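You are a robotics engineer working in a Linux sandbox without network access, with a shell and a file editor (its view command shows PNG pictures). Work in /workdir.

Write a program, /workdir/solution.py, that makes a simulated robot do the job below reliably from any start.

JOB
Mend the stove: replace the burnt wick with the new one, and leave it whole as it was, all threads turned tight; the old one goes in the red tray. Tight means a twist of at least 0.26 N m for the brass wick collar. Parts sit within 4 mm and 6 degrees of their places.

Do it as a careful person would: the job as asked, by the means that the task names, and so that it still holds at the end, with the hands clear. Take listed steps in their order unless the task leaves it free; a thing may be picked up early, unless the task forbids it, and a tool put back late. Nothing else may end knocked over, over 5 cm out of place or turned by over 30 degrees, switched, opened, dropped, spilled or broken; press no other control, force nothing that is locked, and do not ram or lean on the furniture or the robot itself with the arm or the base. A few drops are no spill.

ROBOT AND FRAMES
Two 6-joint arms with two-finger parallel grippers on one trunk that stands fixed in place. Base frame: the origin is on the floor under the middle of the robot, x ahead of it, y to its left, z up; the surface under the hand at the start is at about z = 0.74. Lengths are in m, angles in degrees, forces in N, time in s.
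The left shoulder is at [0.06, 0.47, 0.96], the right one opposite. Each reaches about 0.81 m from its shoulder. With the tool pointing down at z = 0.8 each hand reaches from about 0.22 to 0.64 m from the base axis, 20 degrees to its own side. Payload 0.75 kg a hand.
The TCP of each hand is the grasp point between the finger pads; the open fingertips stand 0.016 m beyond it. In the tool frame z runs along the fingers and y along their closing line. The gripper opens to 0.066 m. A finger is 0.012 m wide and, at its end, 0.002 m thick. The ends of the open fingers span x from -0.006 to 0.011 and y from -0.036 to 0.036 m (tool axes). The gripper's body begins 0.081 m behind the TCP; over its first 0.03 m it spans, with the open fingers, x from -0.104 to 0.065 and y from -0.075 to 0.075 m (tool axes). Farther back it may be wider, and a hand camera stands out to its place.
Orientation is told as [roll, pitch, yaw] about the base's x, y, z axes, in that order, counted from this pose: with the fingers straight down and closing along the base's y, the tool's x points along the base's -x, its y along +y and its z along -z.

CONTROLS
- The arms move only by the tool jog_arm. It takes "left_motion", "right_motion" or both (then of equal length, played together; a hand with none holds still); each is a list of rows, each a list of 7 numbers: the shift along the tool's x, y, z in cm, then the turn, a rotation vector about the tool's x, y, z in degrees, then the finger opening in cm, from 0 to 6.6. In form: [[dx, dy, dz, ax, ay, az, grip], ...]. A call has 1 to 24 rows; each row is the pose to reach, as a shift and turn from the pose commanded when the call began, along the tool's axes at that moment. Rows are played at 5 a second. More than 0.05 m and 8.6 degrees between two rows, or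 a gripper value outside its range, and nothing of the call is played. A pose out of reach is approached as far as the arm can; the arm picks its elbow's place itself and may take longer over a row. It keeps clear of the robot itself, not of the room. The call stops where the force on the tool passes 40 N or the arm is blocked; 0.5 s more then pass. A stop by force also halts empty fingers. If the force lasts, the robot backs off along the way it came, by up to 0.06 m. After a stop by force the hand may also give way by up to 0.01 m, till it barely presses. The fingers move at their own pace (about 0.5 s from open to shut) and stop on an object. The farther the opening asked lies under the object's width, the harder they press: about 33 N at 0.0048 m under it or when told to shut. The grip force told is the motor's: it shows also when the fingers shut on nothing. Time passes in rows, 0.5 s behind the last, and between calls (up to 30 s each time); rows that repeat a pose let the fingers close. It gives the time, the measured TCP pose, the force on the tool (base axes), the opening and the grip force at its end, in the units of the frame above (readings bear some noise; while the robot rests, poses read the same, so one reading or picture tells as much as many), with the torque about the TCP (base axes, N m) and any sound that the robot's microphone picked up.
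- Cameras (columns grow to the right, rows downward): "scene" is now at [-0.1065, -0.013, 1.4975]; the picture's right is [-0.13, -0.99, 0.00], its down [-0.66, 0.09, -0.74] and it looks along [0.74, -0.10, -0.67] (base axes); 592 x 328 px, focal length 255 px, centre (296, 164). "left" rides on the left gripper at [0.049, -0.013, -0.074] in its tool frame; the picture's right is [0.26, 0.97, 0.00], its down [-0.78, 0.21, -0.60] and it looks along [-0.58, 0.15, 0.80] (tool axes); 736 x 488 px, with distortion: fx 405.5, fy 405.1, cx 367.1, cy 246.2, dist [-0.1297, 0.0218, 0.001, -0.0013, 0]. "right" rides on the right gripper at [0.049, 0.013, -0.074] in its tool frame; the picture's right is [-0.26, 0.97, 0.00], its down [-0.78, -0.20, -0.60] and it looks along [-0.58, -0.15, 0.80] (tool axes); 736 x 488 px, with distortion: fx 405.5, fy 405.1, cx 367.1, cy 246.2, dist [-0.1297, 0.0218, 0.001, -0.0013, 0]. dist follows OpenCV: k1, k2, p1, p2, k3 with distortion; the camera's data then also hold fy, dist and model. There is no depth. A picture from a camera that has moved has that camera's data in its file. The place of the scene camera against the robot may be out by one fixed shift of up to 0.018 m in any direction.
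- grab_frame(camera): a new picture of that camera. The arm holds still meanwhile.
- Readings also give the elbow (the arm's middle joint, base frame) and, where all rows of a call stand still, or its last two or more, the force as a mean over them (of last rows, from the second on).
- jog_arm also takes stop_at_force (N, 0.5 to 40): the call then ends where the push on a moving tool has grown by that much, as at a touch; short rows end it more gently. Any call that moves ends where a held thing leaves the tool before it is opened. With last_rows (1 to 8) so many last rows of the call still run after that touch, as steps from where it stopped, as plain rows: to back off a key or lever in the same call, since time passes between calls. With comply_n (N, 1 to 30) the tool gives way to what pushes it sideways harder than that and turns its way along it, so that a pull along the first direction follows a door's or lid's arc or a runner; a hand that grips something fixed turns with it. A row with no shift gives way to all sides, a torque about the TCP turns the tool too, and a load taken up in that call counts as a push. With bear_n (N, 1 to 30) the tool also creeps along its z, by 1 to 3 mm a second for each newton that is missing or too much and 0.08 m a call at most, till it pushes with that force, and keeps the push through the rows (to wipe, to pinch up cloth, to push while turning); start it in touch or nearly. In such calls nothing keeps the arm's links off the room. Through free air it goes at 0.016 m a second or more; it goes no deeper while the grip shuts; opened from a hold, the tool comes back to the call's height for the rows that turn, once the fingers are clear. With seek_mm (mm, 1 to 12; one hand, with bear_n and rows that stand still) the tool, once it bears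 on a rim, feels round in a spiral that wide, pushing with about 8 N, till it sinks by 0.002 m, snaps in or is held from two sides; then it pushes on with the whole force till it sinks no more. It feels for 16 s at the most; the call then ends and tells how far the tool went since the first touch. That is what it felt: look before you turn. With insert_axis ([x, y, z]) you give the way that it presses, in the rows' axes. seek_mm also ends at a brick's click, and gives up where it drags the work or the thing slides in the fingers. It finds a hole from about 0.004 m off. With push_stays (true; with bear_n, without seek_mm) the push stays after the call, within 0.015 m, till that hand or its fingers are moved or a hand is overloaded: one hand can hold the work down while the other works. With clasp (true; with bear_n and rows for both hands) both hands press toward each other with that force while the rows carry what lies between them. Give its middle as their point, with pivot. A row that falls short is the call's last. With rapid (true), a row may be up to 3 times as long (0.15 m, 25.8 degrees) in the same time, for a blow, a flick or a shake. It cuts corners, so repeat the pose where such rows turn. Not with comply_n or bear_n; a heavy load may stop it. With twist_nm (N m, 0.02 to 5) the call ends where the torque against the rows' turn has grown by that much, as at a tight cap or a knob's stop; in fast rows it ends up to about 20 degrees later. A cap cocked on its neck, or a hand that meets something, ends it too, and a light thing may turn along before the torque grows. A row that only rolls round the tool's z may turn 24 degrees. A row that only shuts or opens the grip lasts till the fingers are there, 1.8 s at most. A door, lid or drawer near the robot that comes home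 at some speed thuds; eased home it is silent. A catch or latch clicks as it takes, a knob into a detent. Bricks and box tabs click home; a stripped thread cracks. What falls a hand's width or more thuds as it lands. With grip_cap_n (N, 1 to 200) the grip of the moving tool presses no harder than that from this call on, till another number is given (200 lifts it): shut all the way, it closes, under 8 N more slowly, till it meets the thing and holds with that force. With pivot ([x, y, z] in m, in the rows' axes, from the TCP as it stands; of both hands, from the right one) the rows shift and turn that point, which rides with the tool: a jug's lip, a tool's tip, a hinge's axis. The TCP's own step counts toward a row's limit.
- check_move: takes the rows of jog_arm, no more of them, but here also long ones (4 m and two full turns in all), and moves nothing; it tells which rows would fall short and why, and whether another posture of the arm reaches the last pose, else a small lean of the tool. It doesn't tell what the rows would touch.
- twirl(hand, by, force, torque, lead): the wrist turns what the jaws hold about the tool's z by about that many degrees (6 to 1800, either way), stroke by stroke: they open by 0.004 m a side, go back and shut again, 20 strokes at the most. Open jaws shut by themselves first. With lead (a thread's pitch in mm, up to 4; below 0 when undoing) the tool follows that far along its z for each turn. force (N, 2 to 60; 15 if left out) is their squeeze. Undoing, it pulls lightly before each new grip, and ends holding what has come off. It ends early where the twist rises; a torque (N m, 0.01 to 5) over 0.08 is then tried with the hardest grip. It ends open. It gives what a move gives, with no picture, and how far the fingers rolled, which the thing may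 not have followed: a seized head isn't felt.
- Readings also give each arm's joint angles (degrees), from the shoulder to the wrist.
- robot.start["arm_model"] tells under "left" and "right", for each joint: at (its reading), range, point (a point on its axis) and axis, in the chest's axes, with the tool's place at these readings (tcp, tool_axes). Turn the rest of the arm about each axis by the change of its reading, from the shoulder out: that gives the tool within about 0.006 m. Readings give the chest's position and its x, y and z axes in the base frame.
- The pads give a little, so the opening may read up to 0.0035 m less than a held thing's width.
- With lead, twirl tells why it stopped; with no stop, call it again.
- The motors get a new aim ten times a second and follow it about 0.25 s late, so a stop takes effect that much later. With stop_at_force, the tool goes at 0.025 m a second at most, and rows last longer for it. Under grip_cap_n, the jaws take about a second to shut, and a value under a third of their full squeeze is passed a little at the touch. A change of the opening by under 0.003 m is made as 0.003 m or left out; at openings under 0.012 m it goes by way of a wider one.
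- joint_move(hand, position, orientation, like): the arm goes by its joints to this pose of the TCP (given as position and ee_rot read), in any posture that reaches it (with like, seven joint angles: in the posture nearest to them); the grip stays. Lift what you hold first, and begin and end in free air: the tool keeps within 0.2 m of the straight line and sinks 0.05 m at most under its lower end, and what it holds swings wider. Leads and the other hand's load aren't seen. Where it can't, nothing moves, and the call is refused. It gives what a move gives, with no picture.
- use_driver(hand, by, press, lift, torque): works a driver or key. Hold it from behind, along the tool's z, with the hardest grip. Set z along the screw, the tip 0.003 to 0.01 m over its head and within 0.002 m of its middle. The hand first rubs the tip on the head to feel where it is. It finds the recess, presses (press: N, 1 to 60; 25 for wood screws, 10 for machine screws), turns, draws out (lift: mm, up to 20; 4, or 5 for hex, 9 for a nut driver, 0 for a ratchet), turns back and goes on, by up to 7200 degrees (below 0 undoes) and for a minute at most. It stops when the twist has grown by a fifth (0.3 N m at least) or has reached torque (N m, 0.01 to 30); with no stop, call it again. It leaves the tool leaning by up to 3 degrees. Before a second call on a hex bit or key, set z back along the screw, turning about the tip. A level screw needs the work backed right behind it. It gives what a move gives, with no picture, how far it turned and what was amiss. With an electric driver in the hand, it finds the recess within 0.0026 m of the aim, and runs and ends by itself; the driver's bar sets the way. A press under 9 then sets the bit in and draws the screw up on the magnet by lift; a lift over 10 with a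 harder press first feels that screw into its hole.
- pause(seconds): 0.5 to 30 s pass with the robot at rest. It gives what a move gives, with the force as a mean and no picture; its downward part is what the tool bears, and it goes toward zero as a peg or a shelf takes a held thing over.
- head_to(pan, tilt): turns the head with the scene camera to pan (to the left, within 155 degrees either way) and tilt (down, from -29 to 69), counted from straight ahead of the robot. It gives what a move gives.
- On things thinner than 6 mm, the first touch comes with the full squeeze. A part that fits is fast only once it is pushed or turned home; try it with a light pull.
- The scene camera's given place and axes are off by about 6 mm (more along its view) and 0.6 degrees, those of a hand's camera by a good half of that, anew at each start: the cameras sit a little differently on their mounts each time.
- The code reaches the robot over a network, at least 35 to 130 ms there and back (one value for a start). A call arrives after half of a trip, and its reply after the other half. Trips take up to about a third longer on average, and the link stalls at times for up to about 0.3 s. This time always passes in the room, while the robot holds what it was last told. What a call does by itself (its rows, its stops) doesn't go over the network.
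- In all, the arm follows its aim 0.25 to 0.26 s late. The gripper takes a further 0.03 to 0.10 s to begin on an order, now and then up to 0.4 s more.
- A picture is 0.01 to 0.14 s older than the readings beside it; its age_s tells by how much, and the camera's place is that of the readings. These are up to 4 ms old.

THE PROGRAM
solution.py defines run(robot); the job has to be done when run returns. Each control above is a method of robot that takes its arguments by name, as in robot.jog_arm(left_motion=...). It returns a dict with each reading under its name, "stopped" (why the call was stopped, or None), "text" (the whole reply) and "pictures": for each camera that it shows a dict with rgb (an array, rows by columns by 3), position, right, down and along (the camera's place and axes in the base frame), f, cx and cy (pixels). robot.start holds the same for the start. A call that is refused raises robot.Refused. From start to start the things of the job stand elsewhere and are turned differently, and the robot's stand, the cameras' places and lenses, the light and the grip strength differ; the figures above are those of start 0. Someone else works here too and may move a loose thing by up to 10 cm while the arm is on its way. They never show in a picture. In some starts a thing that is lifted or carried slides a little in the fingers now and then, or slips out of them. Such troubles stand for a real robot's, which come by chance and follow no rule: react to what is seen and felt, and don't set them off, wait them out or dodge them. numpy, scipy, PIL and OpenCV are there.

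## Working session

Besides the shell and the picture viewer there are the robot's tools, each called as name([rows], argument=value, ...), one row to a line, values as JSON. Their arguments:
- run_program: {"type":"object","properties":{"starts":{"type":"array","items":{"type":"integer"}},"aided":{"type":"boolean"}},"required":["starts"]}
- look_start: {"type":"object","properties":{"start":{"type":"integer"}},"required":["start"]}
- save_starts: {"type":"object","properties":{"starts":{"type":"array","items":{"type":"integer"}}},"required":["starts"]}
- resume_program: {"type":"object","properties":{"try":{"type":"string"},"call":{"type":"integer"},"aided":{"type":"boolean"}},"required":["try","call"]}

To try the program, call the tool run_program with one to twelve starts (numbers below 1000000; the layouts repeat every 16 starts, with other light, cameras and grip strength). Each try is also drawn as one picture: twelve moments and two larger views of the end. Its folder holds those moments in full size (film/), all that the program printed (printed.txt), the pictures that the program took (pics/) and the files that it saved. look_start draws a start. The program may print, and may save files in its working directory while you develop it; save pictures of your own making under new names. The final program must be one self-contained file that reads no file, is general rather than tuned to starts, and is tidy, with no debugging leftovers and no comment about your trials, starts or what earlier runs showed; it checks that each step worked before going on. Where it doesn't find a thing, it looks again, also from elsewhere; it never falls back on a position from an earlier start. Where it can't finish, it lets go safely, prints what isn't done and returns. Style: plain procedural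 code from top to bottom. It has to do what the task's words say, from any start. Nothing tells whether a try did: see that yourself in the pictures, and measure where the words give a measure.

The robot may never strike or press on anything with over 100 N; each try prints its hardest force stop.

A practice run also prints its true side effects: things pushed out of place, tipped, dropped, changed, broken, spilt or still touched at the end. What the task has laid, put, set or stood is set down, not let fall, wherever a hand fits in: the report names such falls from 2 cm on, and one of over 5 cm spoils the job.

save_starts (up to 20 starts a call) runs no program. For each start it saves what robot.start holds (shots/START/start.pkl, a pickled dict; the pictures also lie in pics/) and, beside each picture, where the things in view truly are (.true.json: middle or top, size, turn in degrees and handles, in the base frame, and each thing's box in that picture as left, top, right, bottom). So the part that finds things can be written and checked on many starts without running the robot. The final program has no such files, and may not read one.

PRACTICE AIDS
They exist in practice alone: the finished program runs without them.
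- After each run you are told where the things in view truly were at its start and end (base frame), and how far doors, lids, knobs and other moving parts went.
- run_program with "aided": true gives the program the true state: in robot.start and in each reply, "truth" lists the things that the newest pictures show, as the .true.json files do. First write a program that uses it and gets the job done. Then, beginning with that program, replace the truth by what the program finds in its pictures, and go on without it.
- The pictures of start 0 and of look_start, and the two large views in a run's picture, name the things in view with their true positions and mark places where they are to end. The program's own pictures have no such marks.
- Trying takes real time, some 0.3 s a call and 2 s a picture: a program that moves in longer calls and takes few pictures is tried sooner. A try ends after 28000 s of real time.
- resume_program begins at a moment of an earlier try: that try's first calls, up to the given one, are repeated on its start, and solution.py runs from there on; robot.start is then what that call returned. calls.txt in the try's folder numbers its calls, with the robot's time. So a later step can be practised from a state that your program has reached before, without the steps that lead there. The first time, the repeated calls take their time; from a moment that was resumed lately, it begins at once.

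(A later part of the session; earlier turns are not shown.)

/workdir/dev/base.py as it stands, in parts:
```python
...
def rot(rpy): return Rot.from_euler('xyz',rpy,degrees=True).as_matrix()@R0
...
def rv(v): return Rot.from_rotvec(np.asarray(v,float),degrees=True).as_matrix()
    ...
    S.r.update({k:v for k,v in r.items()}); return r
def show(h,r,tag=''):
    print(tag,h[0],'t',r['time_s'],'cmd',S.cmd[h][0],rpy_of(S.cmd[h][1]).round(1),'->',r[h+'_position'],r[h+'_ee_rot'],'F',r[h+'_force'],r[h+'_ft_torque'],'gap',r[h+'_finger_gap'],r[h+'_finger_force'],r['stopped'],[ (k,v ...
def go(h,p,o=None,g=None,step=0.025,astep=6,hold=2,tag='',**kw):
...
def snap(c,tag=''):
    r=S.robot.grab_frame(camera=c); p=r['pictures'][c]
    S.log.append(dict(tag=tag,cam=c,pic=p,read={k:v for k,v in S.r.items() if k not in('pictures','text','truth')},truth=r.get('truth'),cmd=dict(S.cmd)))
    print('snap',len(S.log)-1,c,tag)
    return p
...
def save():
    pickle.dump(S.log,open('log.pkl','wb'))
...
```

run_program(starts=[1,2,5,7], aided=true)

```text
start 1: the program ran to its end; ended at 48 s after 41 calls; force stops 0; side effects: none; picture: runs/005_start1/film.png
truly, at the start (base frame, m): new wick middle [0.537, 0.062, 0.763], turned 105.0 degrees; flame spreader middle [0.55, 0.25, 0.86], turned -90.0 degrees; burner cone middle [0.55, 0.25, 0.844], turned -90.0 degrees; stove chimney middle [0.55, 0.25, 0.85], turned -90.0 degrees; stove top plate middle [0.55, 0.25, 0.902], turned -90.0 degrees; iron pan rest middle [0.55, 0.25, 0.913], turned -90.0 degrees; stove scrap top [0.359, -0.046, 0.744], turned -51.0 degrees; red tray middle [0.359, -0.046, 0.755], turned -51.0 degrees; paraffin stove tank middle [0.539, 0.251, 0.799], turned -90.0 degrees
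truly, at the end (base frame, m): new wick middle [0.537, 0.062, 0.763], turned 105.0 degrees; flame spreader middle [0.55, 0.25, 0.86], turned -90.0 degrees; burner cone middle [0.55, 0.25, 0.844], turned -90.0 degrees; stove chimney middle [0.55, 0.25, 0.85], turned -90.0 degrees; stove top plate middle [0.55, 0.25, 0.902], turned -90.0 degrees; iron pan rest middle [0.55, 0.25, 0.913], turned -90.0 degrees; stove scrap top [0.359, -0.046, 0.744], turned -51.0 degrees; paraffin stove tank middle [0.539, 0.251, 0.799], turned -90.0 degrees; paraffin stove leaflet middle [0.867, 0.258, 0.873], turned -85.0 degrees; red tray middle [0.359, -0.046, 0.755], turned -51.0 degrees
065 0.9825] [ 10.3 -10.6 -42.5] -> [0.3979, 0.3068, 0.9802] [9.8, -10.0, -42.6] F [4.7, -1.2, 0.7] [0.02, 0.09, -0.03] gap 0.0655 0.1 None []
snap 5 left stove
 l t 23.0 cmd [0.4545 0.3633 0.9696] [ -1.9 -14.  -59.5] -> [0.4505, 0.3633, 0.9669] [-2.7, -13.9, -59.4] F [-5.0, 0.0, -0.7] [0.06, -0.01, 0.03] gap 0.0655 0.1 None []
snap 6 left stove
 l t 25.1 cmd [0.4888 0.3573 1.0203] [  4.6   3.3 -82.1] -> [0.4882, 0.361, 1.0174] [4.1, 3.1, -81.5] F [-4.3, 1.8, -2.6] [-0.05, -0.05, 0.04] gap 0.0655 0.1 None []
snap 7 left stove
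 l t 29.0 cmd [0.4532 0.2328 1.0131] [-3.4  6.1 -2. ] -> [0.4512, 0.2347, 1.0116] [-3.3, 6.7, -2.0] F [-4.8, 3.2, -1.8] [-0.02, 0.02, -0.02] gap 0.0655 0.1 None []
snap 8 left stove
 l t 30.6 cmd [0.4038 0.2109 0.9962] [ 1.2 -8.2  1.1] -> [0.4057, 0.2085, 0.9923] [1.6, -7.4, 0.9] F [3.7, -3.4, 1.3] [-0.02, 0.05, -0.05] gap 0.0655 0.1 None []
snap 9 left stove
 l t 33.5 cmd [0.4781 0.2921 0.9871] [  1.5   7.5 -50.3] -> [0.477, 0.2913, 0.9859] [0.8, 7.9, -50.5] F [-5.4, 2.8, -2.2] [-0.05, -0.02, 0.04] gap 0.0655 0.2 None []
snap 10 left stove
 l t 35.5 cmd [0.387  0.3641 0.9849] [  3.5 -18.  -49.2] -> [0.3877, 0.3626, 0.9842] [3.1, -17.7, -48.9] F [2.9, 0.2, -0.1] [0.03, 0.02, 0.04] gap 0.0655 0.1 None []
snap 11 left stove
 l t 37.4 cmd [0.4634 0.3108 0.9705] [  1.6  -3.  -50.8] -> [0.462, 0.312, 0.9696] [1.1, -2.6, -50.7] F [-5.3, 2.3, -1.2] [-0.04, -0.01, -0.07] gap 0.0655 0.1 None []
snap 12 left stove
 r t 40.5 cmd [ 0.36 -0.46  0.9 ] [ 0. 10.  0.] -> [0.3576, -0.4553, 0.9014] [1.2, 9.9, 0.2] F [-1.7, 0.5, 0.4] [0.01, -0.04, -0.05] gap 0.0659 0.0 None []
grip r t 41.6 cmd [ 0.36 -0.46  0.9 ] [ 0. 10.  0.] -> [0.3577, -0.4554, 0.9014] [1.2, 9.9, 0.2] F [-2.4, 0.3, 0.1] [0.01, 0.01, -0.07] gap 0.0659 0.0 None []
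snap 13 right fingers
grip r t 43.1 cmd [ 0.36 -0.46  0.9 ] [ 0. 10.  0.] -> [0.357, -0.4557, 0.8998] [1.2, 10.3, 0.2] F [-1.3, -0.6, 0.2] [-0.04, 0.05, -0.02] gap 0.045 0.0 None []
snap 14 right fingers
grip r t 44.6 cmd [ 0.36 -0.46  0.9 ] [ 0. 10.  0.] -> [0.3571, -0.4557, 0.8998] [1.2, 10.3, 0.2] F [-0.8, -0.4, 0.1] [-0.04, -0.09, -0.02] gap 0.0251 0.2 None []
snap 15 right fingers
grip r t 46.0 cmd [ 0.36 -0.46  0.9 ] [ 0. 10.  0.] -> [0.3572, -0.4557, 0.8999] [1.2, 10.3, 0.2] F [-0.7, 0.1, -0.9] [-0.03, -0.06, -0.04] gap 0.0061 0.0 None []
snap 16 right fingers
grip r t 47.7 cmd [ 0.36 -0.46  0.9 ] [ 0. 10.  0.] -> [0.3573, -0.4558, 0.8999] [1.2, 10.2, 0.2] F [-1.2, 0.4, -0.1] [-0.04, 0.06, -0.05] gap 0.0659 0.2 None []

start 2: the program ran to its end; ended at 50 s after 41 calls; force stops 0; side effects: none; picture: runs/005_start2/film.png
truly, at the start (base frame, m): new wick middle [0.328, 0.069, 0.763], turned 120.0 degrees; stove chimney middle [0.55, 0.25, 0.85], turned -90.0 degrees; stove top plate middle [0.55, 0.25, 0.902], turned -90.0 degrees; iron pan rest middle [0.55, 0.25, 0.913], turned -90.0 degrees; stove scrap top [0.533, 0.032, 0.744], turned 96.0 degrees; red tray middle [0.533, 0.032, 0.755], turned 96.0 degrees; paraffin stove tank middle [0.538, 0.251, 0.799], turned -90.0 degrees
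truly, at the end (base frame, m): new wick middle [0.328, 0.069, 0.763], turned 120.0 degrees; flame spreader middle [0.55, 0.25, 0.86], turned -90.0 degrees; burner cone middle [0.55, 0.25, 0.844], turned -90.0 degrees; stove chimney middle [0.55, 0.25, 0.85], turned -90.0 degrees; stove top plate middle [0.55, 0.25, 0.902], turned -90.0 degrees; iron pan rest middle [0.55, 0.25, 0.913], turned -90.0 degrees; stove scrap top [0.533, 0.032, 0.744], turned 96.0 degrees; paraffin stove tank middle [0.538, 0.251, 0.799], turned -90.0 degrees; red tray middle [0.533, 0.032, 0.755], turned 96.0 degrees; paraffin stove leaflet middle [0.855, 0.315, 0.873], turned -94.0 degrees
 cmd [0.3967 0.3065 0.9825] [ 10.3 -10.6 -42.5] -> [0.3987, 0.3071, 0.9789] [10.1, -9.7, -42.3] F [3.9, -1.7, -0.1] [0.04, 0.05, -0.04] gap 0.0659 0.0 None []
snap 5 left stove
 l t 23.4 cmd [0.4545 0.3633 0.9696] [ -1.9 -14.  -59.5] -> [0.452, 0.3618, 0.9687] [-1.8, -13.8, -59.4] F [-3.7, 0.2, -0.2] [0.04, -0.05, 0.05] gap 0.0659 0.0 None []
snap 6 left stove
 l t 25.6 cmd [0.4888 0.3573 1.0203] [  4.6   3.3 -82.1] -> [0.4878, 0.3591, 1.0195] [4.3, 3.5, -81.6] F [-4.7, 2.0, -2.0] [-0.05, -0.07, 0.05] gap 0.0659 0.1 None []
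snap 7 left stove
 l t 29.6 cmd [0.4532 0.2328 1.0131] [-3.4  6.1 -2. ] -> [0.4543, 0.2355, 1.0113] [-3.0, 6.3, -2.0] F [-5.0, 3.0, -2.0] [0.03, 0.06, -0.03] gap 0.0659 0.1 None []
snap 8 left stove
 l t 31.5 cmd [0.4038 0.2109 0.9962] [ 1.2 -8.2  1.1] -> [0.4059, 0.2093, 0.9883] [2.1, -7.5, 0.7] F [3.7, -3.5, 2.1] [0.04, 0.08, -0.03] gap 0.0659 0.1 None []
snap 9 left stove
 l t 34.5 cmd [0.4781 0.2921 0.9871] [  1.5   7.5 -50.3] -> [0.4773, 0.2922, 0.9869] [1.5, 7.6, -50.3] F [-5.2, 2.0, -1.8] [0.0, -0.05, 0.01] gap 0.0659 0.0 None []
snap 10 left stove
 l t 36.7 cmd [0.387  0.3641 0.9849] [  3.5 -18.  -49.2] -> [0.3873, 0.3633, 0.9827] [3.5, -17.4, -49.3] F [3.2, -2.6, 0.7] [0.04, 0.06, 0.02] gap 0.0659 0.1 None []
snap 11 left stove
 l t 38.7 cmd [0.4634 0.3108 0.9705] [  1.6  -3.  -50.8] -> [0.4614, 0.3143, 0.9703] [1.5, -2.6, -50.5] F [-3.7, 2.3, -0.6] [-0.05, -0.04, -0.01] gap 0.0659 0.0 None []
snap 12 left stove
 r t 41.8 cmd [ 0.36 -0.46  0.9 ] [-0. 10. -0.] -> [0.3586, -0.4562, 0.9] [1.3, 9.7, 0.1] F [-0.5, 0.8, 0.9] [0.0, 0.05, -0.02] gap 0.0659 0.0 None []
grip r t 43.1 cmd [ 0.36 -0.46  0.9 ] [-0. 10. -0.] -> [0.3586, -0.4563, 0.8998] [1.3, 9.7, 0.1] F [-0.8, 0.4, 1.1] [0.01, 0.05, -0.09] gap 0.0659 0.1 None []
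snap 13 right fingers
grip r t 44.7 cmd [ 0.36 -0.46  0.9 ] [-0. 10. -0.] -> [0.3587, -0.4566, 0.8998] [1.2, 9.7, 0.1] F [-2.4, 0.7, 0.9] [0.01, 0.02, 0.02] gap 0.0449 0.2 None []
snap 14 right fingers
grip r t 46.2 cmd [ 0.36 -0.46  0.9 ] [-0. 10. -0.] -> [0.3581, -0.4563, 0.8993] [1.3, 10.0, 0.2] F [-2.8, -0.6, 0.3] [-0.01, -0.04, -0.06] gap 0.025 0.0 None []
snap 15 right fingers
grip r t 47.8 cmd [ 0.36 -0.46  0.9 ] [-0. 10. -0.] -> [0.3581, -0.4566, 0.8993] [1.3, 10.0, 0.2] F [-2.1, 0.0, 1.0] [0.04, 0.01, 0.02] gap 0.0061 0.0 None []
snap 16 right fingers
grip r t 49.6 cmd [ 0.36 -0.46  0.9 ] [-0. 10. -0.] -> [0.3592, -0.4569, 0.8991] [1.2, 9.7, 0.3] F [0.1, -0.3, 0.4] [0.05, -0.03, 0.0] gap 0.0655 0.0 None []

start 5: the program ran to its end; ended at 49 s after 41 calls; force stops 0; side effects: none; picture: runs/005_start5/film.png
truly, at the start (base frame, m): new wick middle [0.387, 0.225, 0.763], turned 14.0 degrees; flame spreader middle [0.55, 0.3, 0.86], turned -90.0 degrees; burner cone middle [0.55, 0.3, 0.844], turned -90.0 degrees; stove chimney middle [0.55, 0.3, 0.85], turned -90.0 degrees; stove top plate middle [0.55, 0.3, 0.902], turned -90.0 degrees; iron pan rest middle [0.55, 0.3, 0.913], turned -90.0 degrees; stove scrap top [0.547, 0.028, 0.744], turned 112.0 degrees; red tray middle [0.547, 0.028, 0.755], turned 112.0 degrees; paraffin stove tank middle [0.538, 0.301, 0.799], turned -90.0 degrees
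truly, at the end (base frame, m): new wick middle [0.387, 0.225, 0.763], turned 14.0 degrees; flame spreader middle [0.55, 0.3, 0.86], turned -90.0 degrees; burner cone middle [0.55, 0.3, 0.844], turned -90.0 degrees; stove chimney middle [0.55, 0.3, 0.85], turned -90.0 degrees; stove top plate middle [0.55, 0.3, 0.902], turned -90.0 degrees; iron pan rest middle [0.55, 0.3, 0.913], turned -90.0 degrees; stove scrap top [0.547, 0.028, 0.744], turned 112.0 degrees; paraffin stove tank middle [0.538, 0.301, 0.799], turned -90.0 degrees; paraffin stove leaflet middle [0.783, 0.177, 0.873], turned -91.0 degrees; red tray middle [0.547, 0.028, 0.755], turned 112.0 degrees
cmd [0.3967 0.3565 0.9825] [ 10.3 -10.6 -42.5] -> [0.3984, 0.3561, 0.9804] [9.8, -9.9, -42.3] F [3.0, -2.2, 0.1] [0.01, 0.05, -0.02] gap 0.0658 0.0 None []
snap 5 left stove
 l t 23.4 cmd [0.4545 0.4133 0.9696] [ -1.9 -14.  -59.5] -> [0.4514, 0.4109, 0.9671] [-2.5, -14.1, -59.6] F [-3.2, 0.8, -0.8] [0.07, -0.02, 0.02] gap 0.0658 0.1 None []
snap 6 left stove
 l t 25.5 cmd [0.4888 0.4073 1.0203] [  4.6   3.3 -82.1] -> [0.4868, 0.4091, 1.0185] [3.9, 2.9, -81.6] F [-4.4, 0.5, -1.5] [-0.02, -0.05, 0.05] gap 0.0658 0.0 None []
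snap 7 left stove
 l t 29.4 cmd [0.4532 0.2828 1.0131] [-3.4  6.1 -2. ] -> [0.454, 0.2844, 1.0121] [-3.3, 6.4, -1.9] F [-0.3, 1.2, -0.1] [0.08, 0.03, -0.06] gap 0.0658 0.1 None []
snap 8 left stove
 l t 31.1 cmd [0.4038 0.2609 0.9962] [ 1.2 -8.2  1.1] -> [0.4074, 0.2614, 0.992] [1.3, -7.6, 1.0] F [4.4, -2.3, 0.1] [0.01, 0.09, -0.05] gap 0.0658 0.0 None []
snap 9 left stove
 l t 34.0 cmd [0.4781 0.3421 0.9871] [  1.5   7.5 -50.3] -> [0.4768, 0.3396, 0.9862] [1.2, 7.7, -50.2] F [-4.1, 2.0, -1.4] [-0.05, -0.02, 0.06] gap 0.0658 0.0 None []
snap 10 left stove
 l t 36.1 cmd [0.387  0.4141 0.9849] [  3.5 -18.  -49.2] -> [0.3873, 0.413, 0.9833] [3.3, -18.0, -48.9] F [2.9, -0.8, 0.3] [0.04, 0.08, 0.04] gap 0.0658 0.0 None []
snap 11 left stove
 l t 38.1 cmd [0.4634 0.3608 0.9705] [  1.6  -3.  -50.8] -> [0.4598, 0.3626, 0.9692] [1.3, -2.9, -50.7] F [-4.0, 1.8, -0.4] [-0.03, -0.03, -0.02] gap 0.0658 0.0 None []
snap 12 left stove
 r t 41.2 cmd [ 0.36 -0.46  0.9 ] [-0. 10. -0.] -> [0.3598, -0.4563, 0.8985] [1.4, 9.9, 0.1] F [-1.2, 0.2, 1.1] [0.03, -0.04, -0.03] gap 0.066 0.1 None []
grip r t 42.4 cmd [ 0.36 -0.46  0.9 ] [-0. 10. -0.] -> [0.3598, -0.4563, 0.8984] [1.4, 9.9, 0.1] F [0.3, 0.1, 0.6] [0.05, -0.06, -0.05] gap 0.066 0.0 None []
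snap 13 right fingers
grip r t 43.9 cmd [ 0.36 -0.46  0.9 ] [-0. 10. -0.] -> [0.3596, -0.4564, 0.898] [1.4, 10.0, 0.1] F [-0.7, 0.6, -0.9] [0.03, 0.01, -0.05] gap 0.045 0.0 None []
snap 14 right fingers
grip r t 45.4 cmd [ 0.36 -0.46  0.9 ] [-0. 10. -0.] -> [0.3594, -0.4564, 0.898] [1.4, 10.0, 0.1] F [0.0, 0.8, 0.0] [0.02, -0.06, -0.03] gap 0.025 0.1 None []
snap 15 right fingers
grip r t 46.9 cmd [ 0.36 -0.46  0.9 ] [-0. 10. -0.] -> [0.3588, -0.4564, 0.8975] [1.4, 10.2, 0.1] F [-1.8, 0.5, 0.7] [-0.04, -0.02, -0.03] gap 0.006 0.1 None []
snap 16 right fingers
grip r t 48.6 cmd [ 0.36 -0.46  0.9 ] [-0. 10. -0.] -> [0.3592, -0.4564, 0.8973] [1.4, 10.1, 0.1] F [0.3, 0.0, 1.5] [0.01, -0.05, -0.02] gap 0.066 0.0 None []

start 7: the program ran to its end; ended at 46 s after 41 calls; force stops 0; side effects: none; picture: runs/005_start7/film.png
truly, at the start (base frame, m): new wick middle [0.387, 0.021, 0.763], turned 65.0 degrees; burner cone middle [0.55, 0.25, 0.844], turned -90.0 degrees; stove chimney middle [0.55, 0.25, 0.85], turned -90.0 degrees; stove top plate middle [0.55, 0.25, 0.902], turned -90.0 degrees; iron pan rest middle [0.55, 0.25, 0.913], turned -90.0 degrees; stove scrap top [0.575, -0.007, 0.744], turned 57.0 degrees; paraffin stove tank middle [0.538, 0.251, 0.799], turned -90.0 degrees; red tray middle [0.575, -0.007, 0.755], turned 57.0 degrees
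truly, at the end (base frame, m): new wick middle [0.387, 0.021, 0.763], turned 65.0 degrees; flame spreader middle [0.55, 0.25, 0.86], turned -90.0 degrees; burner cone middle [0.55, 0.25, 0.844], turned -90.0 degrees; stove chimney middle [0.55, 0.25, 0.85], turned -90.0 degrees; stove top plate middle [0.55, 0.25, 0.902], turned -90.0 degrees; iron pan rest middle [0.55, 0.25, 0.913], turned -90.0 degrees; stove scrap top [0.575, -0.007, 0.744], turned 57.0 degrees; paraffin stove tank middle [0.538, 0.251, 0.799], turned -90.0 degrees; paraffin stove leaflet middle [0.834, 0.231, 0.873], turned -80.0 degrees; red tray middle [0.575, -0.007, 0.755], turned 57.0 degrees
[0.3967 0.3065 0.9825] [ 10.3 -10.6 -42.5] -> [0.3991, 0.3096, 0.9795] [10.4, -9.9, -42.2] F [3.2, -1.9, 0.5] [0.02, 0.07, 0.0] gap 0.0659 0.0 None []
snap 5 left stove
 l t 21.8 cmd [0.4545 0.3633 0.9696] [ -1.9 -14.  -59.5] -> [0.4525, 0.364, 0.9696] [-2.0, -13.9, -59.1] F [-3.1, 0.4, -0.1] [-0.01, -0.05, 0.04] gap 0.0659 0.0 None []
snap 6 left stove
 l t 23.9 cmd [0.4888 0.3573 1.0203] [  4.6   3.3 -82.1] -> [0.4881, 0.3593, 1.0194] [4.2, 3.3, -81.5] F [-4.4, 2.3, -1.8] [-0.05, 0.0, 0.0] gap 0.0659 0.1 None []
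snap 7 left stove
 l t 27.7 cmd [0.4532 0.2328 1.0131] [-3.4  6.1 -2. ] -> [0.454, 0.2387, 1.012] [-3.0, 6.4, -1.8] F [-4.9, 3.2, -0.9] [0.05, 0.04, -0.09] gap 0.0659 0.1 None []
snap 8 left stove
 l t 29.4 cmd [0.4038 0.2109 0.9962] [ 1.2 -8.2  1.1] -> [0.4077, 0.2126, 0.9908] [2.0, -7.6, 0.9] F [3.3, -3.1, 1.4] [0.01, 0.06, -0.04] gap 0.0659 0.0 None []
snap 9 left stove
 l t 32.2 cmd [0.4781 0.2921 0.9871] [  1.5   7.5 -50.3] -> [0.4762, 0.291, 0.9871] [1.7, 7.6, -50.3] F [-3.0, 1.0, -1.0] [0.02, 0.01, 0.1] gap 0.0659 0.1 None []
snap 10 left stove
 l t 34.3 cmd [0.387  0.3641 0.9849] [  3.5 -18.  -49.2] -> [0.3883, 0.3612, 0.9822] [3.6, -17.8, -49.2] F [3.6, -1.8, 0.5] [0.02, 0.1, 0.01] gap 0.0659 0.1 None []
snap 11 left stove
 l t 36.1 cmd [0.4634 0.3108 0.9705] [  1.6  -3.  -50.8] -> [0.4616, 0.3142, 0.97] [1.5, -2.7, -50.7] F [-3.9, 1.8, -0.3] [-0.02, -0.04, -0.01] gap 0.0659 0.1 None []
snap 12 left stove
 r t 39.2 cmd [ 0.36 -0.46  0.9 ] [ 0. 10. -0.] -> [0.358, -0.4564, 0.8978] [1.4, 10.0, -0.1] F [-1.7, -0.1, -0.2] [0.0, 0.02, -0.06] gap 0.0659 0.0 None []
grip r t 40.3 cmd [ 0.36 -0.46  0.9 ] [ 0. 10. -0.] -> [0.3581, -0.4564, 0.8978] [1.4, 10.0, -0.1] F [-1.2, 0.5, 1.0] [0.03, 0.04, -0.06] gap 0.0659 0.0 None []
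snap 13 right fingers
grip r t 41.8 cmd [ 0.36 -0.46  0.9 ] [ 0. 10. -0.] -> [0.3569, -0.4563, 0.8964] [1.4, 10.6, 0.3] F [-2.8, 0.7, -0.1] [-0.02, -0.05, -0.04] gap 0.045 0.0 None []
snap 14 right fingers
grip r t 43.2 cmd [ 0.36 -0.46  0.9 ] [ 0. 10. -0.] -> [0.3572, -0.4571, 0.8965] [1.2, 10.6, 0.4] F [-1.9, 0.2, -0.2] [0.01, 0.0, 0.02] gap 0.0248 0.0 None []
snap 15 right fingers
grip r t 44.6 cmd [ 0.36 -0.46  0.9 ] [ 0. 10. -0.] -> [0.3572, -0.4569, 0.8967] [1.3, 10.6, 0.4] F [-2.1, -0.5, -0.3] [-0.02, -0.06, -0.03] gap 0.0061 0.0 None []
snap 16 right fingers
grip r t 46.3 cmd [ 0.36 -0.46  0.9 ] [ 0. 10. -0.] -> [0.3573, -0.4566, 0.8967] [1.3, 10.6, 0.4] F [-3.3, 0.4, 1.0] [-0.04, 0.04, -0.04] gap 0.0659 0.0 None []
```

```bash
cd /workdir; sed -i "s/^def show(h,r,tag=''):/def P(\*a):\n    open('dbg.txt','a').write(' '.join(str(x) for x in a)+'\\\\n')\ndef show(h,r,tag=''):/; s/    print(tag,h\[0\]/    P(tag,h[0]/; s/    print('snap'/    P('snap'/" dev/base.py; grep -n "P(" dev/base.py | cut -c1-120; python3 - <<'EOF'
import pickle,numpy as np
from PIL import Image
L=pickle.load(open('runs/005_start2/log.pkl','rb'))
W=Image.new('RGB',(1472,976))
for k,i in enumerate([0,1,2,3]): W.paste(Image.fromarray((255*(L[i]['pic']['rgb']/255.)**0.55).astype('uint8')),((k%2)*736,(k//2)*488))
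W.save('pics/m.png')
EOF
```

```text
15:def P(*a):
18:    P(tag,h[0],'t',r['time_s'],'cmd',S.cmd[h][0],rpy_of(S.cmd[h][1]).round(1),'->',r[h+'_position'],r[h+'_ee_rot'],'F
42:    P('snap',len(S.log)-1,c,tag)
```

View /workdir/pics/m.png

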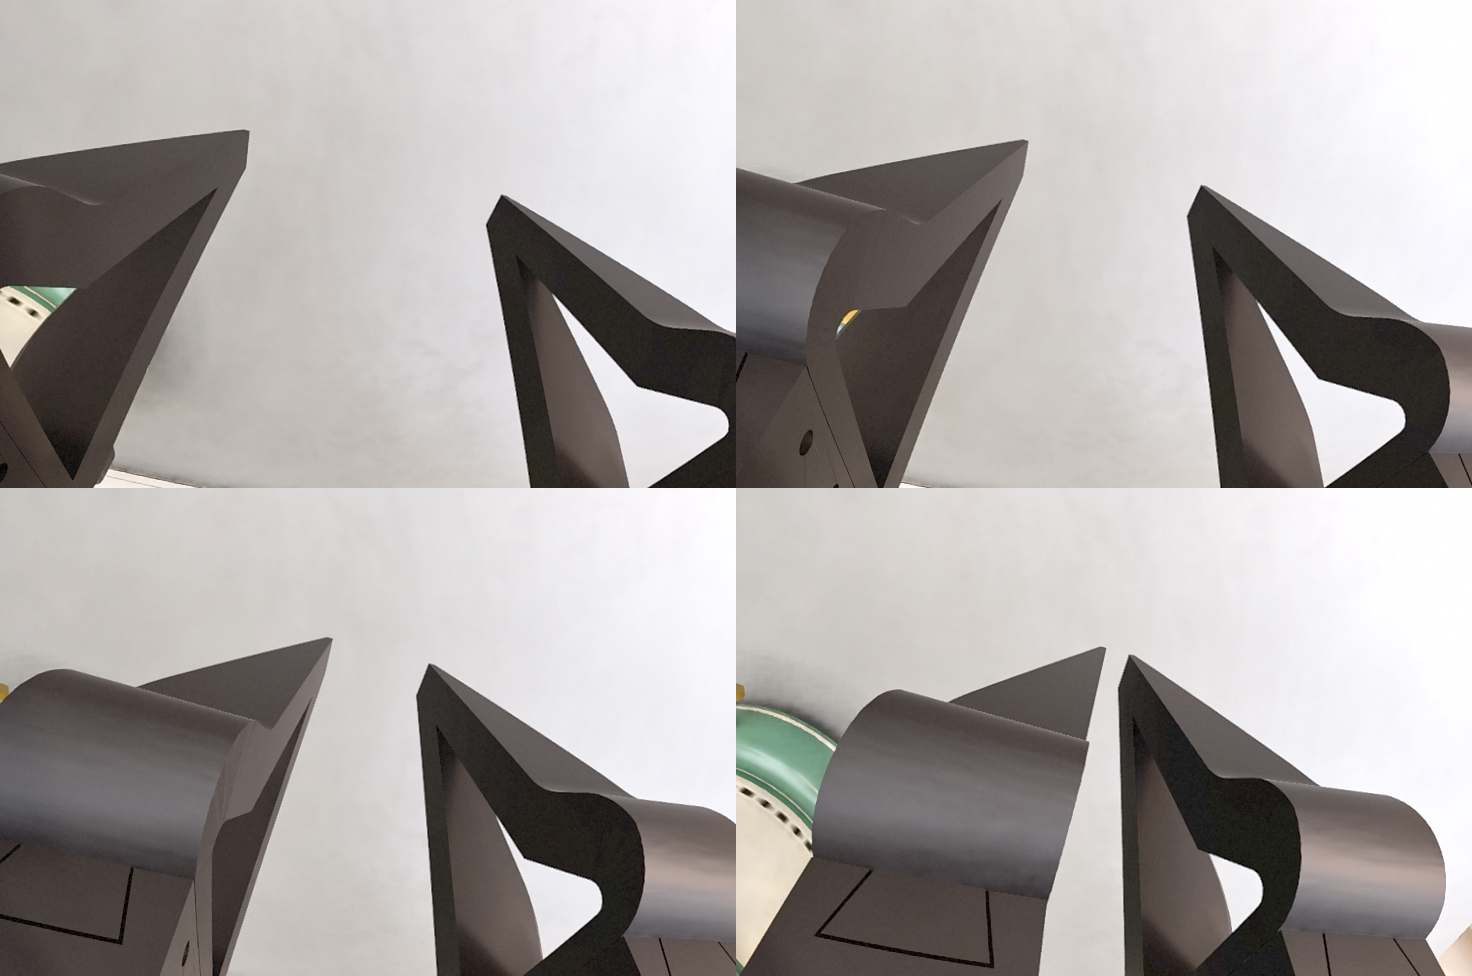

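```bash
cd /workdir; cat > dev/fing.py <<'EOF'
import pickle,numpy as np,cv2,sys
sys.path.insert(0,'dev')
from base import *
L=pickle.load(open('runs/005_start2/log.pkl','rb'))
p=L[0]['pic'];K=np.array([[405.5,0,367.1],[0,405.1,246.2],[0,0,1]]);D=p['dist']
Rc=np.array([[0.256,0.9667,0.0],[0,0,0],[-0.5767,0.1528,0.8025]]);Rc[1]=np.cross(Rc[2],Rc[0]);Rc=Rc.T
c=np.array([0.0485,-0.013,-0.0742])
def ray(u): 
    x=cv2.undistortPoints(np.array([[u]],float),K,D)[0,0];d=Rc@[x[0],x[1],1];return d/np.linalg.norm(d)
gaps=[l['read']['left_finger_gap'] for l in L[:4]];print(gaps)
def tri(obs,s):
    A=np.zeros((3,3));b=np.zeros(3)
    for i,u in obs.items():
        d=ray(u);o=c-[0,s*gaps[i]/2,0];M=np.eye(3)-np.outer(d,d);A+=M;b+=M@o
    return np.linalg.solve(A,b)*1000
print('A+',tri({0:(502,195),1:(466,185),2:(429,175),3:(394,167)},1))
print('B+',tri({0:(487,225),1:(451,216),2:(416,207),3:(383,200)},1))
print('A-',tri({0:(249,131),1:(292,141),2:(332,151),3:(370,160)},-1))
print('B-',tri({0:(246,167),1:(287,177)},-1))
print('hole tip+',tri({0:(516,257),1:(477,246),2:(437,236),3:(397,226)},1))
print('hole kink+',tri({0:(637,385),1:(583,379),2:(524,369),3:(461,360)},1))
print('kink+',tri({0:(655,323),1:(598,312),2:(535,297),3:(478,287)},1))
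print('bulge end+',tri({1:(682,452),2:(622,448),3:(546,443)},1))
print('bulge top+',tri({1:(660,317),2:(566,305),3:(515,291)},1))
print('bulge far+',tri({2:(700,319),3:(645,310)},1))
print('bulge- near',tri({1:(135,212),2:(256,232),3:(353,254)},-1))
print('bulge- far',tri({2:(65,181),3:(157,202)},-1))
print('bulge- near end',tri({1:(72,365),2:(196,393),3:(311,412)},-1))
def onplane(u,i,s,y=0):
    d=ray(u);o=c-[0,s*gaps[i]/2,0];return (o+d*(y-o[1])/d[1])*1000
print('back edge',onplane((529,487),0,1),onplane((88,487),0,-1),onplane((487,225),0,1),onplane((246,167),0,-1))
EOF
python3 dev/fing.py
```

```text
[0.0659, 0.0449, 0.025, 0.0061]
A+ [ 7.7783  1.5861 17.9344]
B+ [-1.9425  1.4346 17.7469]
A- [ 7.9613  1.5022 18.1988]
B- [-1.5909  1.8153 17.8383]
hole tip+ [1.6662 3.1459 0.1617]
hole kink+ [  9.6837   7.101  -40.996 ]
kink+ [ 18.3993   6.2654 -36.0233]
bulge end+ [ 15.2305  11.7623 -54.9631]
bulge top+ [ 26.0149   3.9105 -45.1356]
bulge far+ [ 25.3541  24.2835 -42.617 ]
bulge- near [ 26.5133  -5.2113 -45.327 ]
bulge- far [ 24.6444 -24.8347 -40.9088]
bulge- near end [ 18.1673  -6.5926 -56.248 ]
back edge [-14.6911   0.     -46.4659] [ -8.0829   0.     -56.392 ] [-0.3548  0.     14.6257] [-6.5068  0.     27.1217]
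```

```bash
cd /workdir; cat > dev/fing2.py <<'EOF'
import pickle,numpy as np,cv2,sys
sys.path.insert(0,'dev')
from base import *
from scipy.optimize import least_squares
from scipy.ndimage import map_coordinates,gaussian_filter
K=np.array([[405.5,0,367.1],[0,405.1,246.2],[0,0,1]]);D=np.array([-0.1297,0.0218,0.001,-0.0013,0])
def proj(X):
    return cv2.projectPoints(X,np.zeros(3),np.zeros(3),K,D)[0][:,0]
obs=[];cams={}
def nominal(d,h):
    p=d['pictures'][h];R=rot(d[h+'_ee_rot'])
    return R.T@np.array([p['right'],p['down'],p['along']]).T,R.T@(p['position']-d[h+'_position'])
N={h:[] for h in('left','right')}
for i in range(16):
    d=pickle.load(open(f'shots/{i}/start.pkl','rb'))
    for h in('left','right'):
        N[h].append(nominal(d,h));obs.append(((i,h),d['pictures'][h]['rgb'],0.0659))
NOM={h:(Rot.from_matrix([n[0] for n in N[h]]).mean().as_matrix(),np.mean([n[1] for n in N[h]],0)) for h in N}
print(NOM)
for i in (1,2,5,7):
    for l in pickle.load(open(f'runs/005_start{i}/log.pkl','rb')):
        if l['tag']=='fingers':
            obs.append(((i,l['cam']),l['pic']['rgb'],l['read'][l['cam']+'_finger_gap']))
            if l['read'][l['cam']+'_finger_gap']>0.06: print(i,l['cam'],nominal(dict(l['read'],pictures={l['cam']:l['pic']}),l['cam'])[1])
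keys=sorted({o[0] for o in obs})
# geometry mm: xA,xB,zt,yin,yout,backslope,frontx slope,front y slope, yback
g0=np.array([5.,-5,16,0,2,-0.2,0.2,0.4])
def lines(g,s,gap):
    xA,xB,zt,yi,yo,bs,fx,fy=g
    t=np.linspace(0,1,14)[:,None]
    def seg(a,b): return (np.array(a)*(1-t)+np.array(b)*t)
    Lb=seg([xB+bs*3,yi,zt-3],[xB+bs*50,yi,zt-50])
    Lt=seg([xB+1.5,yi,zt],[xA-1.5,yi,zt])[::2]
    Lf=seg([xA+fx*3,yo+fy*3,zt-3],[xA+fx*30,yo+fy*30,zt-30])
    out=[]
    for Lx in(Lb,Lt,Lf):
        Q=Lx/1000;Q[:,1]=s*(Q[:,1]+gap/2);out.append(Q)
    return out
def pix(g,c,o):
    (i,h),_,gap=o;R,t=NOM[h];R=R@rv(c[3:]);t=t+c[:3]/1000
    U=[];Nn=[]
    for s in(1,-1):
        near=(s==-1)==(h=='left')
        for k,Q in enumerate(lines(g,s,gap)):
            if near and gap<0.06 and k<2: continue
            u=proj((Q-t)@R);d=u[-1]-u[0];d/=np.linalg.norm(d);n=np.array([-d[1],d[0]])
            mid=proj((np.array([[0.001,s*(gap/2+0.003),0.003]])-t)@R)[0]
            if n@(u[0]-mid)<0:n=-n
            U.append(u);Nn.append(np.tile(n,(len(u),1)))
    return np.vstack(U),np.vstack(Nn)
grey=[gaussian_filter(o[1].mean(2),0.8) for o in obs]
def measure(j,U,Nn,rng):
    s=np.arange(-rng,rng+.1,0.5);Pp=U[:,None]+s[None,:,None]*Nn[:,None]
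    v=map_coordinates(grey[j],[Pp[...,1],Pp[...,0]],order=1,mode='nearest');gr=np.gradient(v,axis=1)
    k=np.clip(gr.argmax(1),1,len(s)-2);i=np.arange(len(U));a,b,c=gr[i,k-1],gr[i,k],gr[i,k+1]
    off=s[k]+0.5*np.clip(0.5*(a-c)/(a-2*b+c-1e-9),-1,1)
    return U+off[:,None]*Nn,(b>4)&(U[:,1]<484)&(U[:,0]>3)&(U[:,0]<732)
C={k:np.zeros(6) for k in keys};g=g0.copy()
for it,rng in enumerate([35,25,15,8,4,3,3]):
    M=[]
    for j,o in enumerate(obs):
        U,Nn=pix(g,C[o[0]],o);m,ok=measure(j,U,Nn,rng);M.append((m,ok))
    def res(x):
        gg=x[:8];r=[(gg[[2]]-16)*50,[(gg[0]+gg[1])*50],(gg[[3]])*0.5]
        for j,o in enumerate(obs):
            c=x[8+6*keys.index(o[0]):][:6];U,Nn=pix(gg,c,o);e=((U-M[j][0])*Nn).sum(1)*M[j][1];sc=max(rng/8,0.5);r.append(np.sign(e)*np.sqrt(np.log1p((e/sc)**2)))
        r.append((x[8:].reshape(-1,6)/[3,3,3,.3,.3,.3]).ravel());return np.concatenate(r)
    x=np.concatenate([g]+[C[k] for k in keys])
    sp=np.zeros((len(res(x)),len(x)),bool);sp[:,:8]=1;a=3
    for j,o in enumerate(obs):
        n=len(M[j][1]);k=8+6*keys.index(o[0]);sp[a:a+n,k:k+6]=1;a+=n
    sp[a:,8:]=np.eye(len(x)-8,dtype=bool)
    s=least_squares(res,x,jac_sparsity=sp,max_nfev=15,x_scale='jac');x=s.x;g=x[:8]
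    for k in keys:C[k]=x[8+6*keys.index(k):][:6]
    e=np.concatenate([(((pix(g,C[o[0]],o)[0]-M[j][0])*pix(g,C[o[0]],o)[1]).sum(1))[M[j][1]] for j,o in enumerate(obs)])
    print(rng,g,np.median(abs(e)),np.percentile(abs(e),90))
A=np.array([C[k] for k in keys]);print(A.mean(0),A.std(0));print({k:C[k].round(2) for k in keys if k[0] in(0,1,2,4,5,7)})
pickle.dump(C,open('dev/mounts.pkl','wb'))
EOF
python3 dev/fing2.py
```

```text
{'left': (array([[ 0.2559, -0.7758, -0.5767],
       [ 0.9667,  0.2053,  0.1528],
       [-0.0002, -0.5966,  0.8025]]), array([ 0.0484, -0.0129, -0.0742])), 'right': (array([[-0.2559, -0.7759, -0.5767],
       [ 0.9667, -0.2052, -0.1528],
       [ 0.0002, -0.5966,  0.8026]]), array([ 0.0489,  0.0129, -0.0744]))}
1 left [ 0.0488 -0.0131 -0.0738]
1 right [ 0.0494  0.0137 -0.074 ]
2 left [ 0.0483 -0.0132 -0.0741]
2 right [ 0.0496  0.0132 -0.0742]
5 left [ 0.0486 -0.0123 -0.0743]
5 right [ 0.0479  0.0124 -0.0746]
7 left [ 0.0482 -0.0127 -0.0739]
7 right [ 0.0496  0.0123 -0.0741]
35 [ 5.8017 -5.8004 16.0045  1.5616  0.5458 -0.1792  0.2043  0.4167] 0.5222944941575882 4.488270047123937
25 [ 5.4182 -5.4165 16.0042  1.1073  0.5697 -0.1794  0.2105  0.4052] 0.49954604890760634 3.0134231156697577
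15 [ 5.3108 -5.3091 16.004   0.9785  0.6808 -0.188   0.2096  0.4063] 0.37051104431870185 2.740456789954342
8 [ 5.1516 -5.1497 16.003   0.6851  1.0344 -0.1959  0.2105  0.4049] 0.24805038695228226 2.875774280816129
4 [ 4.9625 -4.9602 16.0008  0.1543  1.5699 -0.2037  0.2084  0.4152] 0.1488314608603381 1.9279496007345236
3 [ 4.9378 -4.9355 16.0004  0.0809  1.632  -0.2066  0.2053  0.422 ] 0.12958243451349805 0.7289753782922954
3 [ 4.9239 -4.9215 16.0003  0.0647  1.6889 -0.2079  0.2048  0.4227] 0.13670565843017252 0.7097438443353531
[-3.3158 -0.2942 -0.2296 -0.0184 -0.038  -0.0042] [2.4865 1.7513 3.3221 0.1527 0.318  0.2012]
{(0, 'left'): array([-4.31,  0.24,  2.45, -0.18, -0.3 , -0.04]), (0, 'right'): array([-6.38, -1.79,  4.41,  0.04,  0.32,  0.18]), (1, 'left'): array([-3.35,  0.69, -4.92, -0.1 ,  0.  , -0.22]), (1, 'right'): array([-3.07,  2.01, -3.18, -0.  ,  0.31,  0.1 ]), (2, 'left'): array([-2.55, -1.05, -3.1 ,  0.06, -0.18, -0.4 ]), (2, 'right'): array([-7.88,  0.22,  2.02,  0.12,  0.18, -0.34]), (4, 'left'): array([-3.35,  1.91,  3.54, -0.29,  0.39, -0.15]), (4, 'right'): array([ 0.88,  3.07, -4.97, -0.19,  0.31, -0.15]), (5, 'left'): array([-4.3 ,  0.6 ,  4.59, -0.26,  0.08, -0.13]), (5, 'right'): array([-7.63, -2.29,  0.92, -0.2 ,  0.09,  0.21]), (7, 'left'): array([ 0.23, -2.28, -4.34,  0.03, -0.33, -0.08]), (7, 'right'): array([-3.62, -1.41,  1.49,  0.09,  0.01,  0.1 ])}
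```

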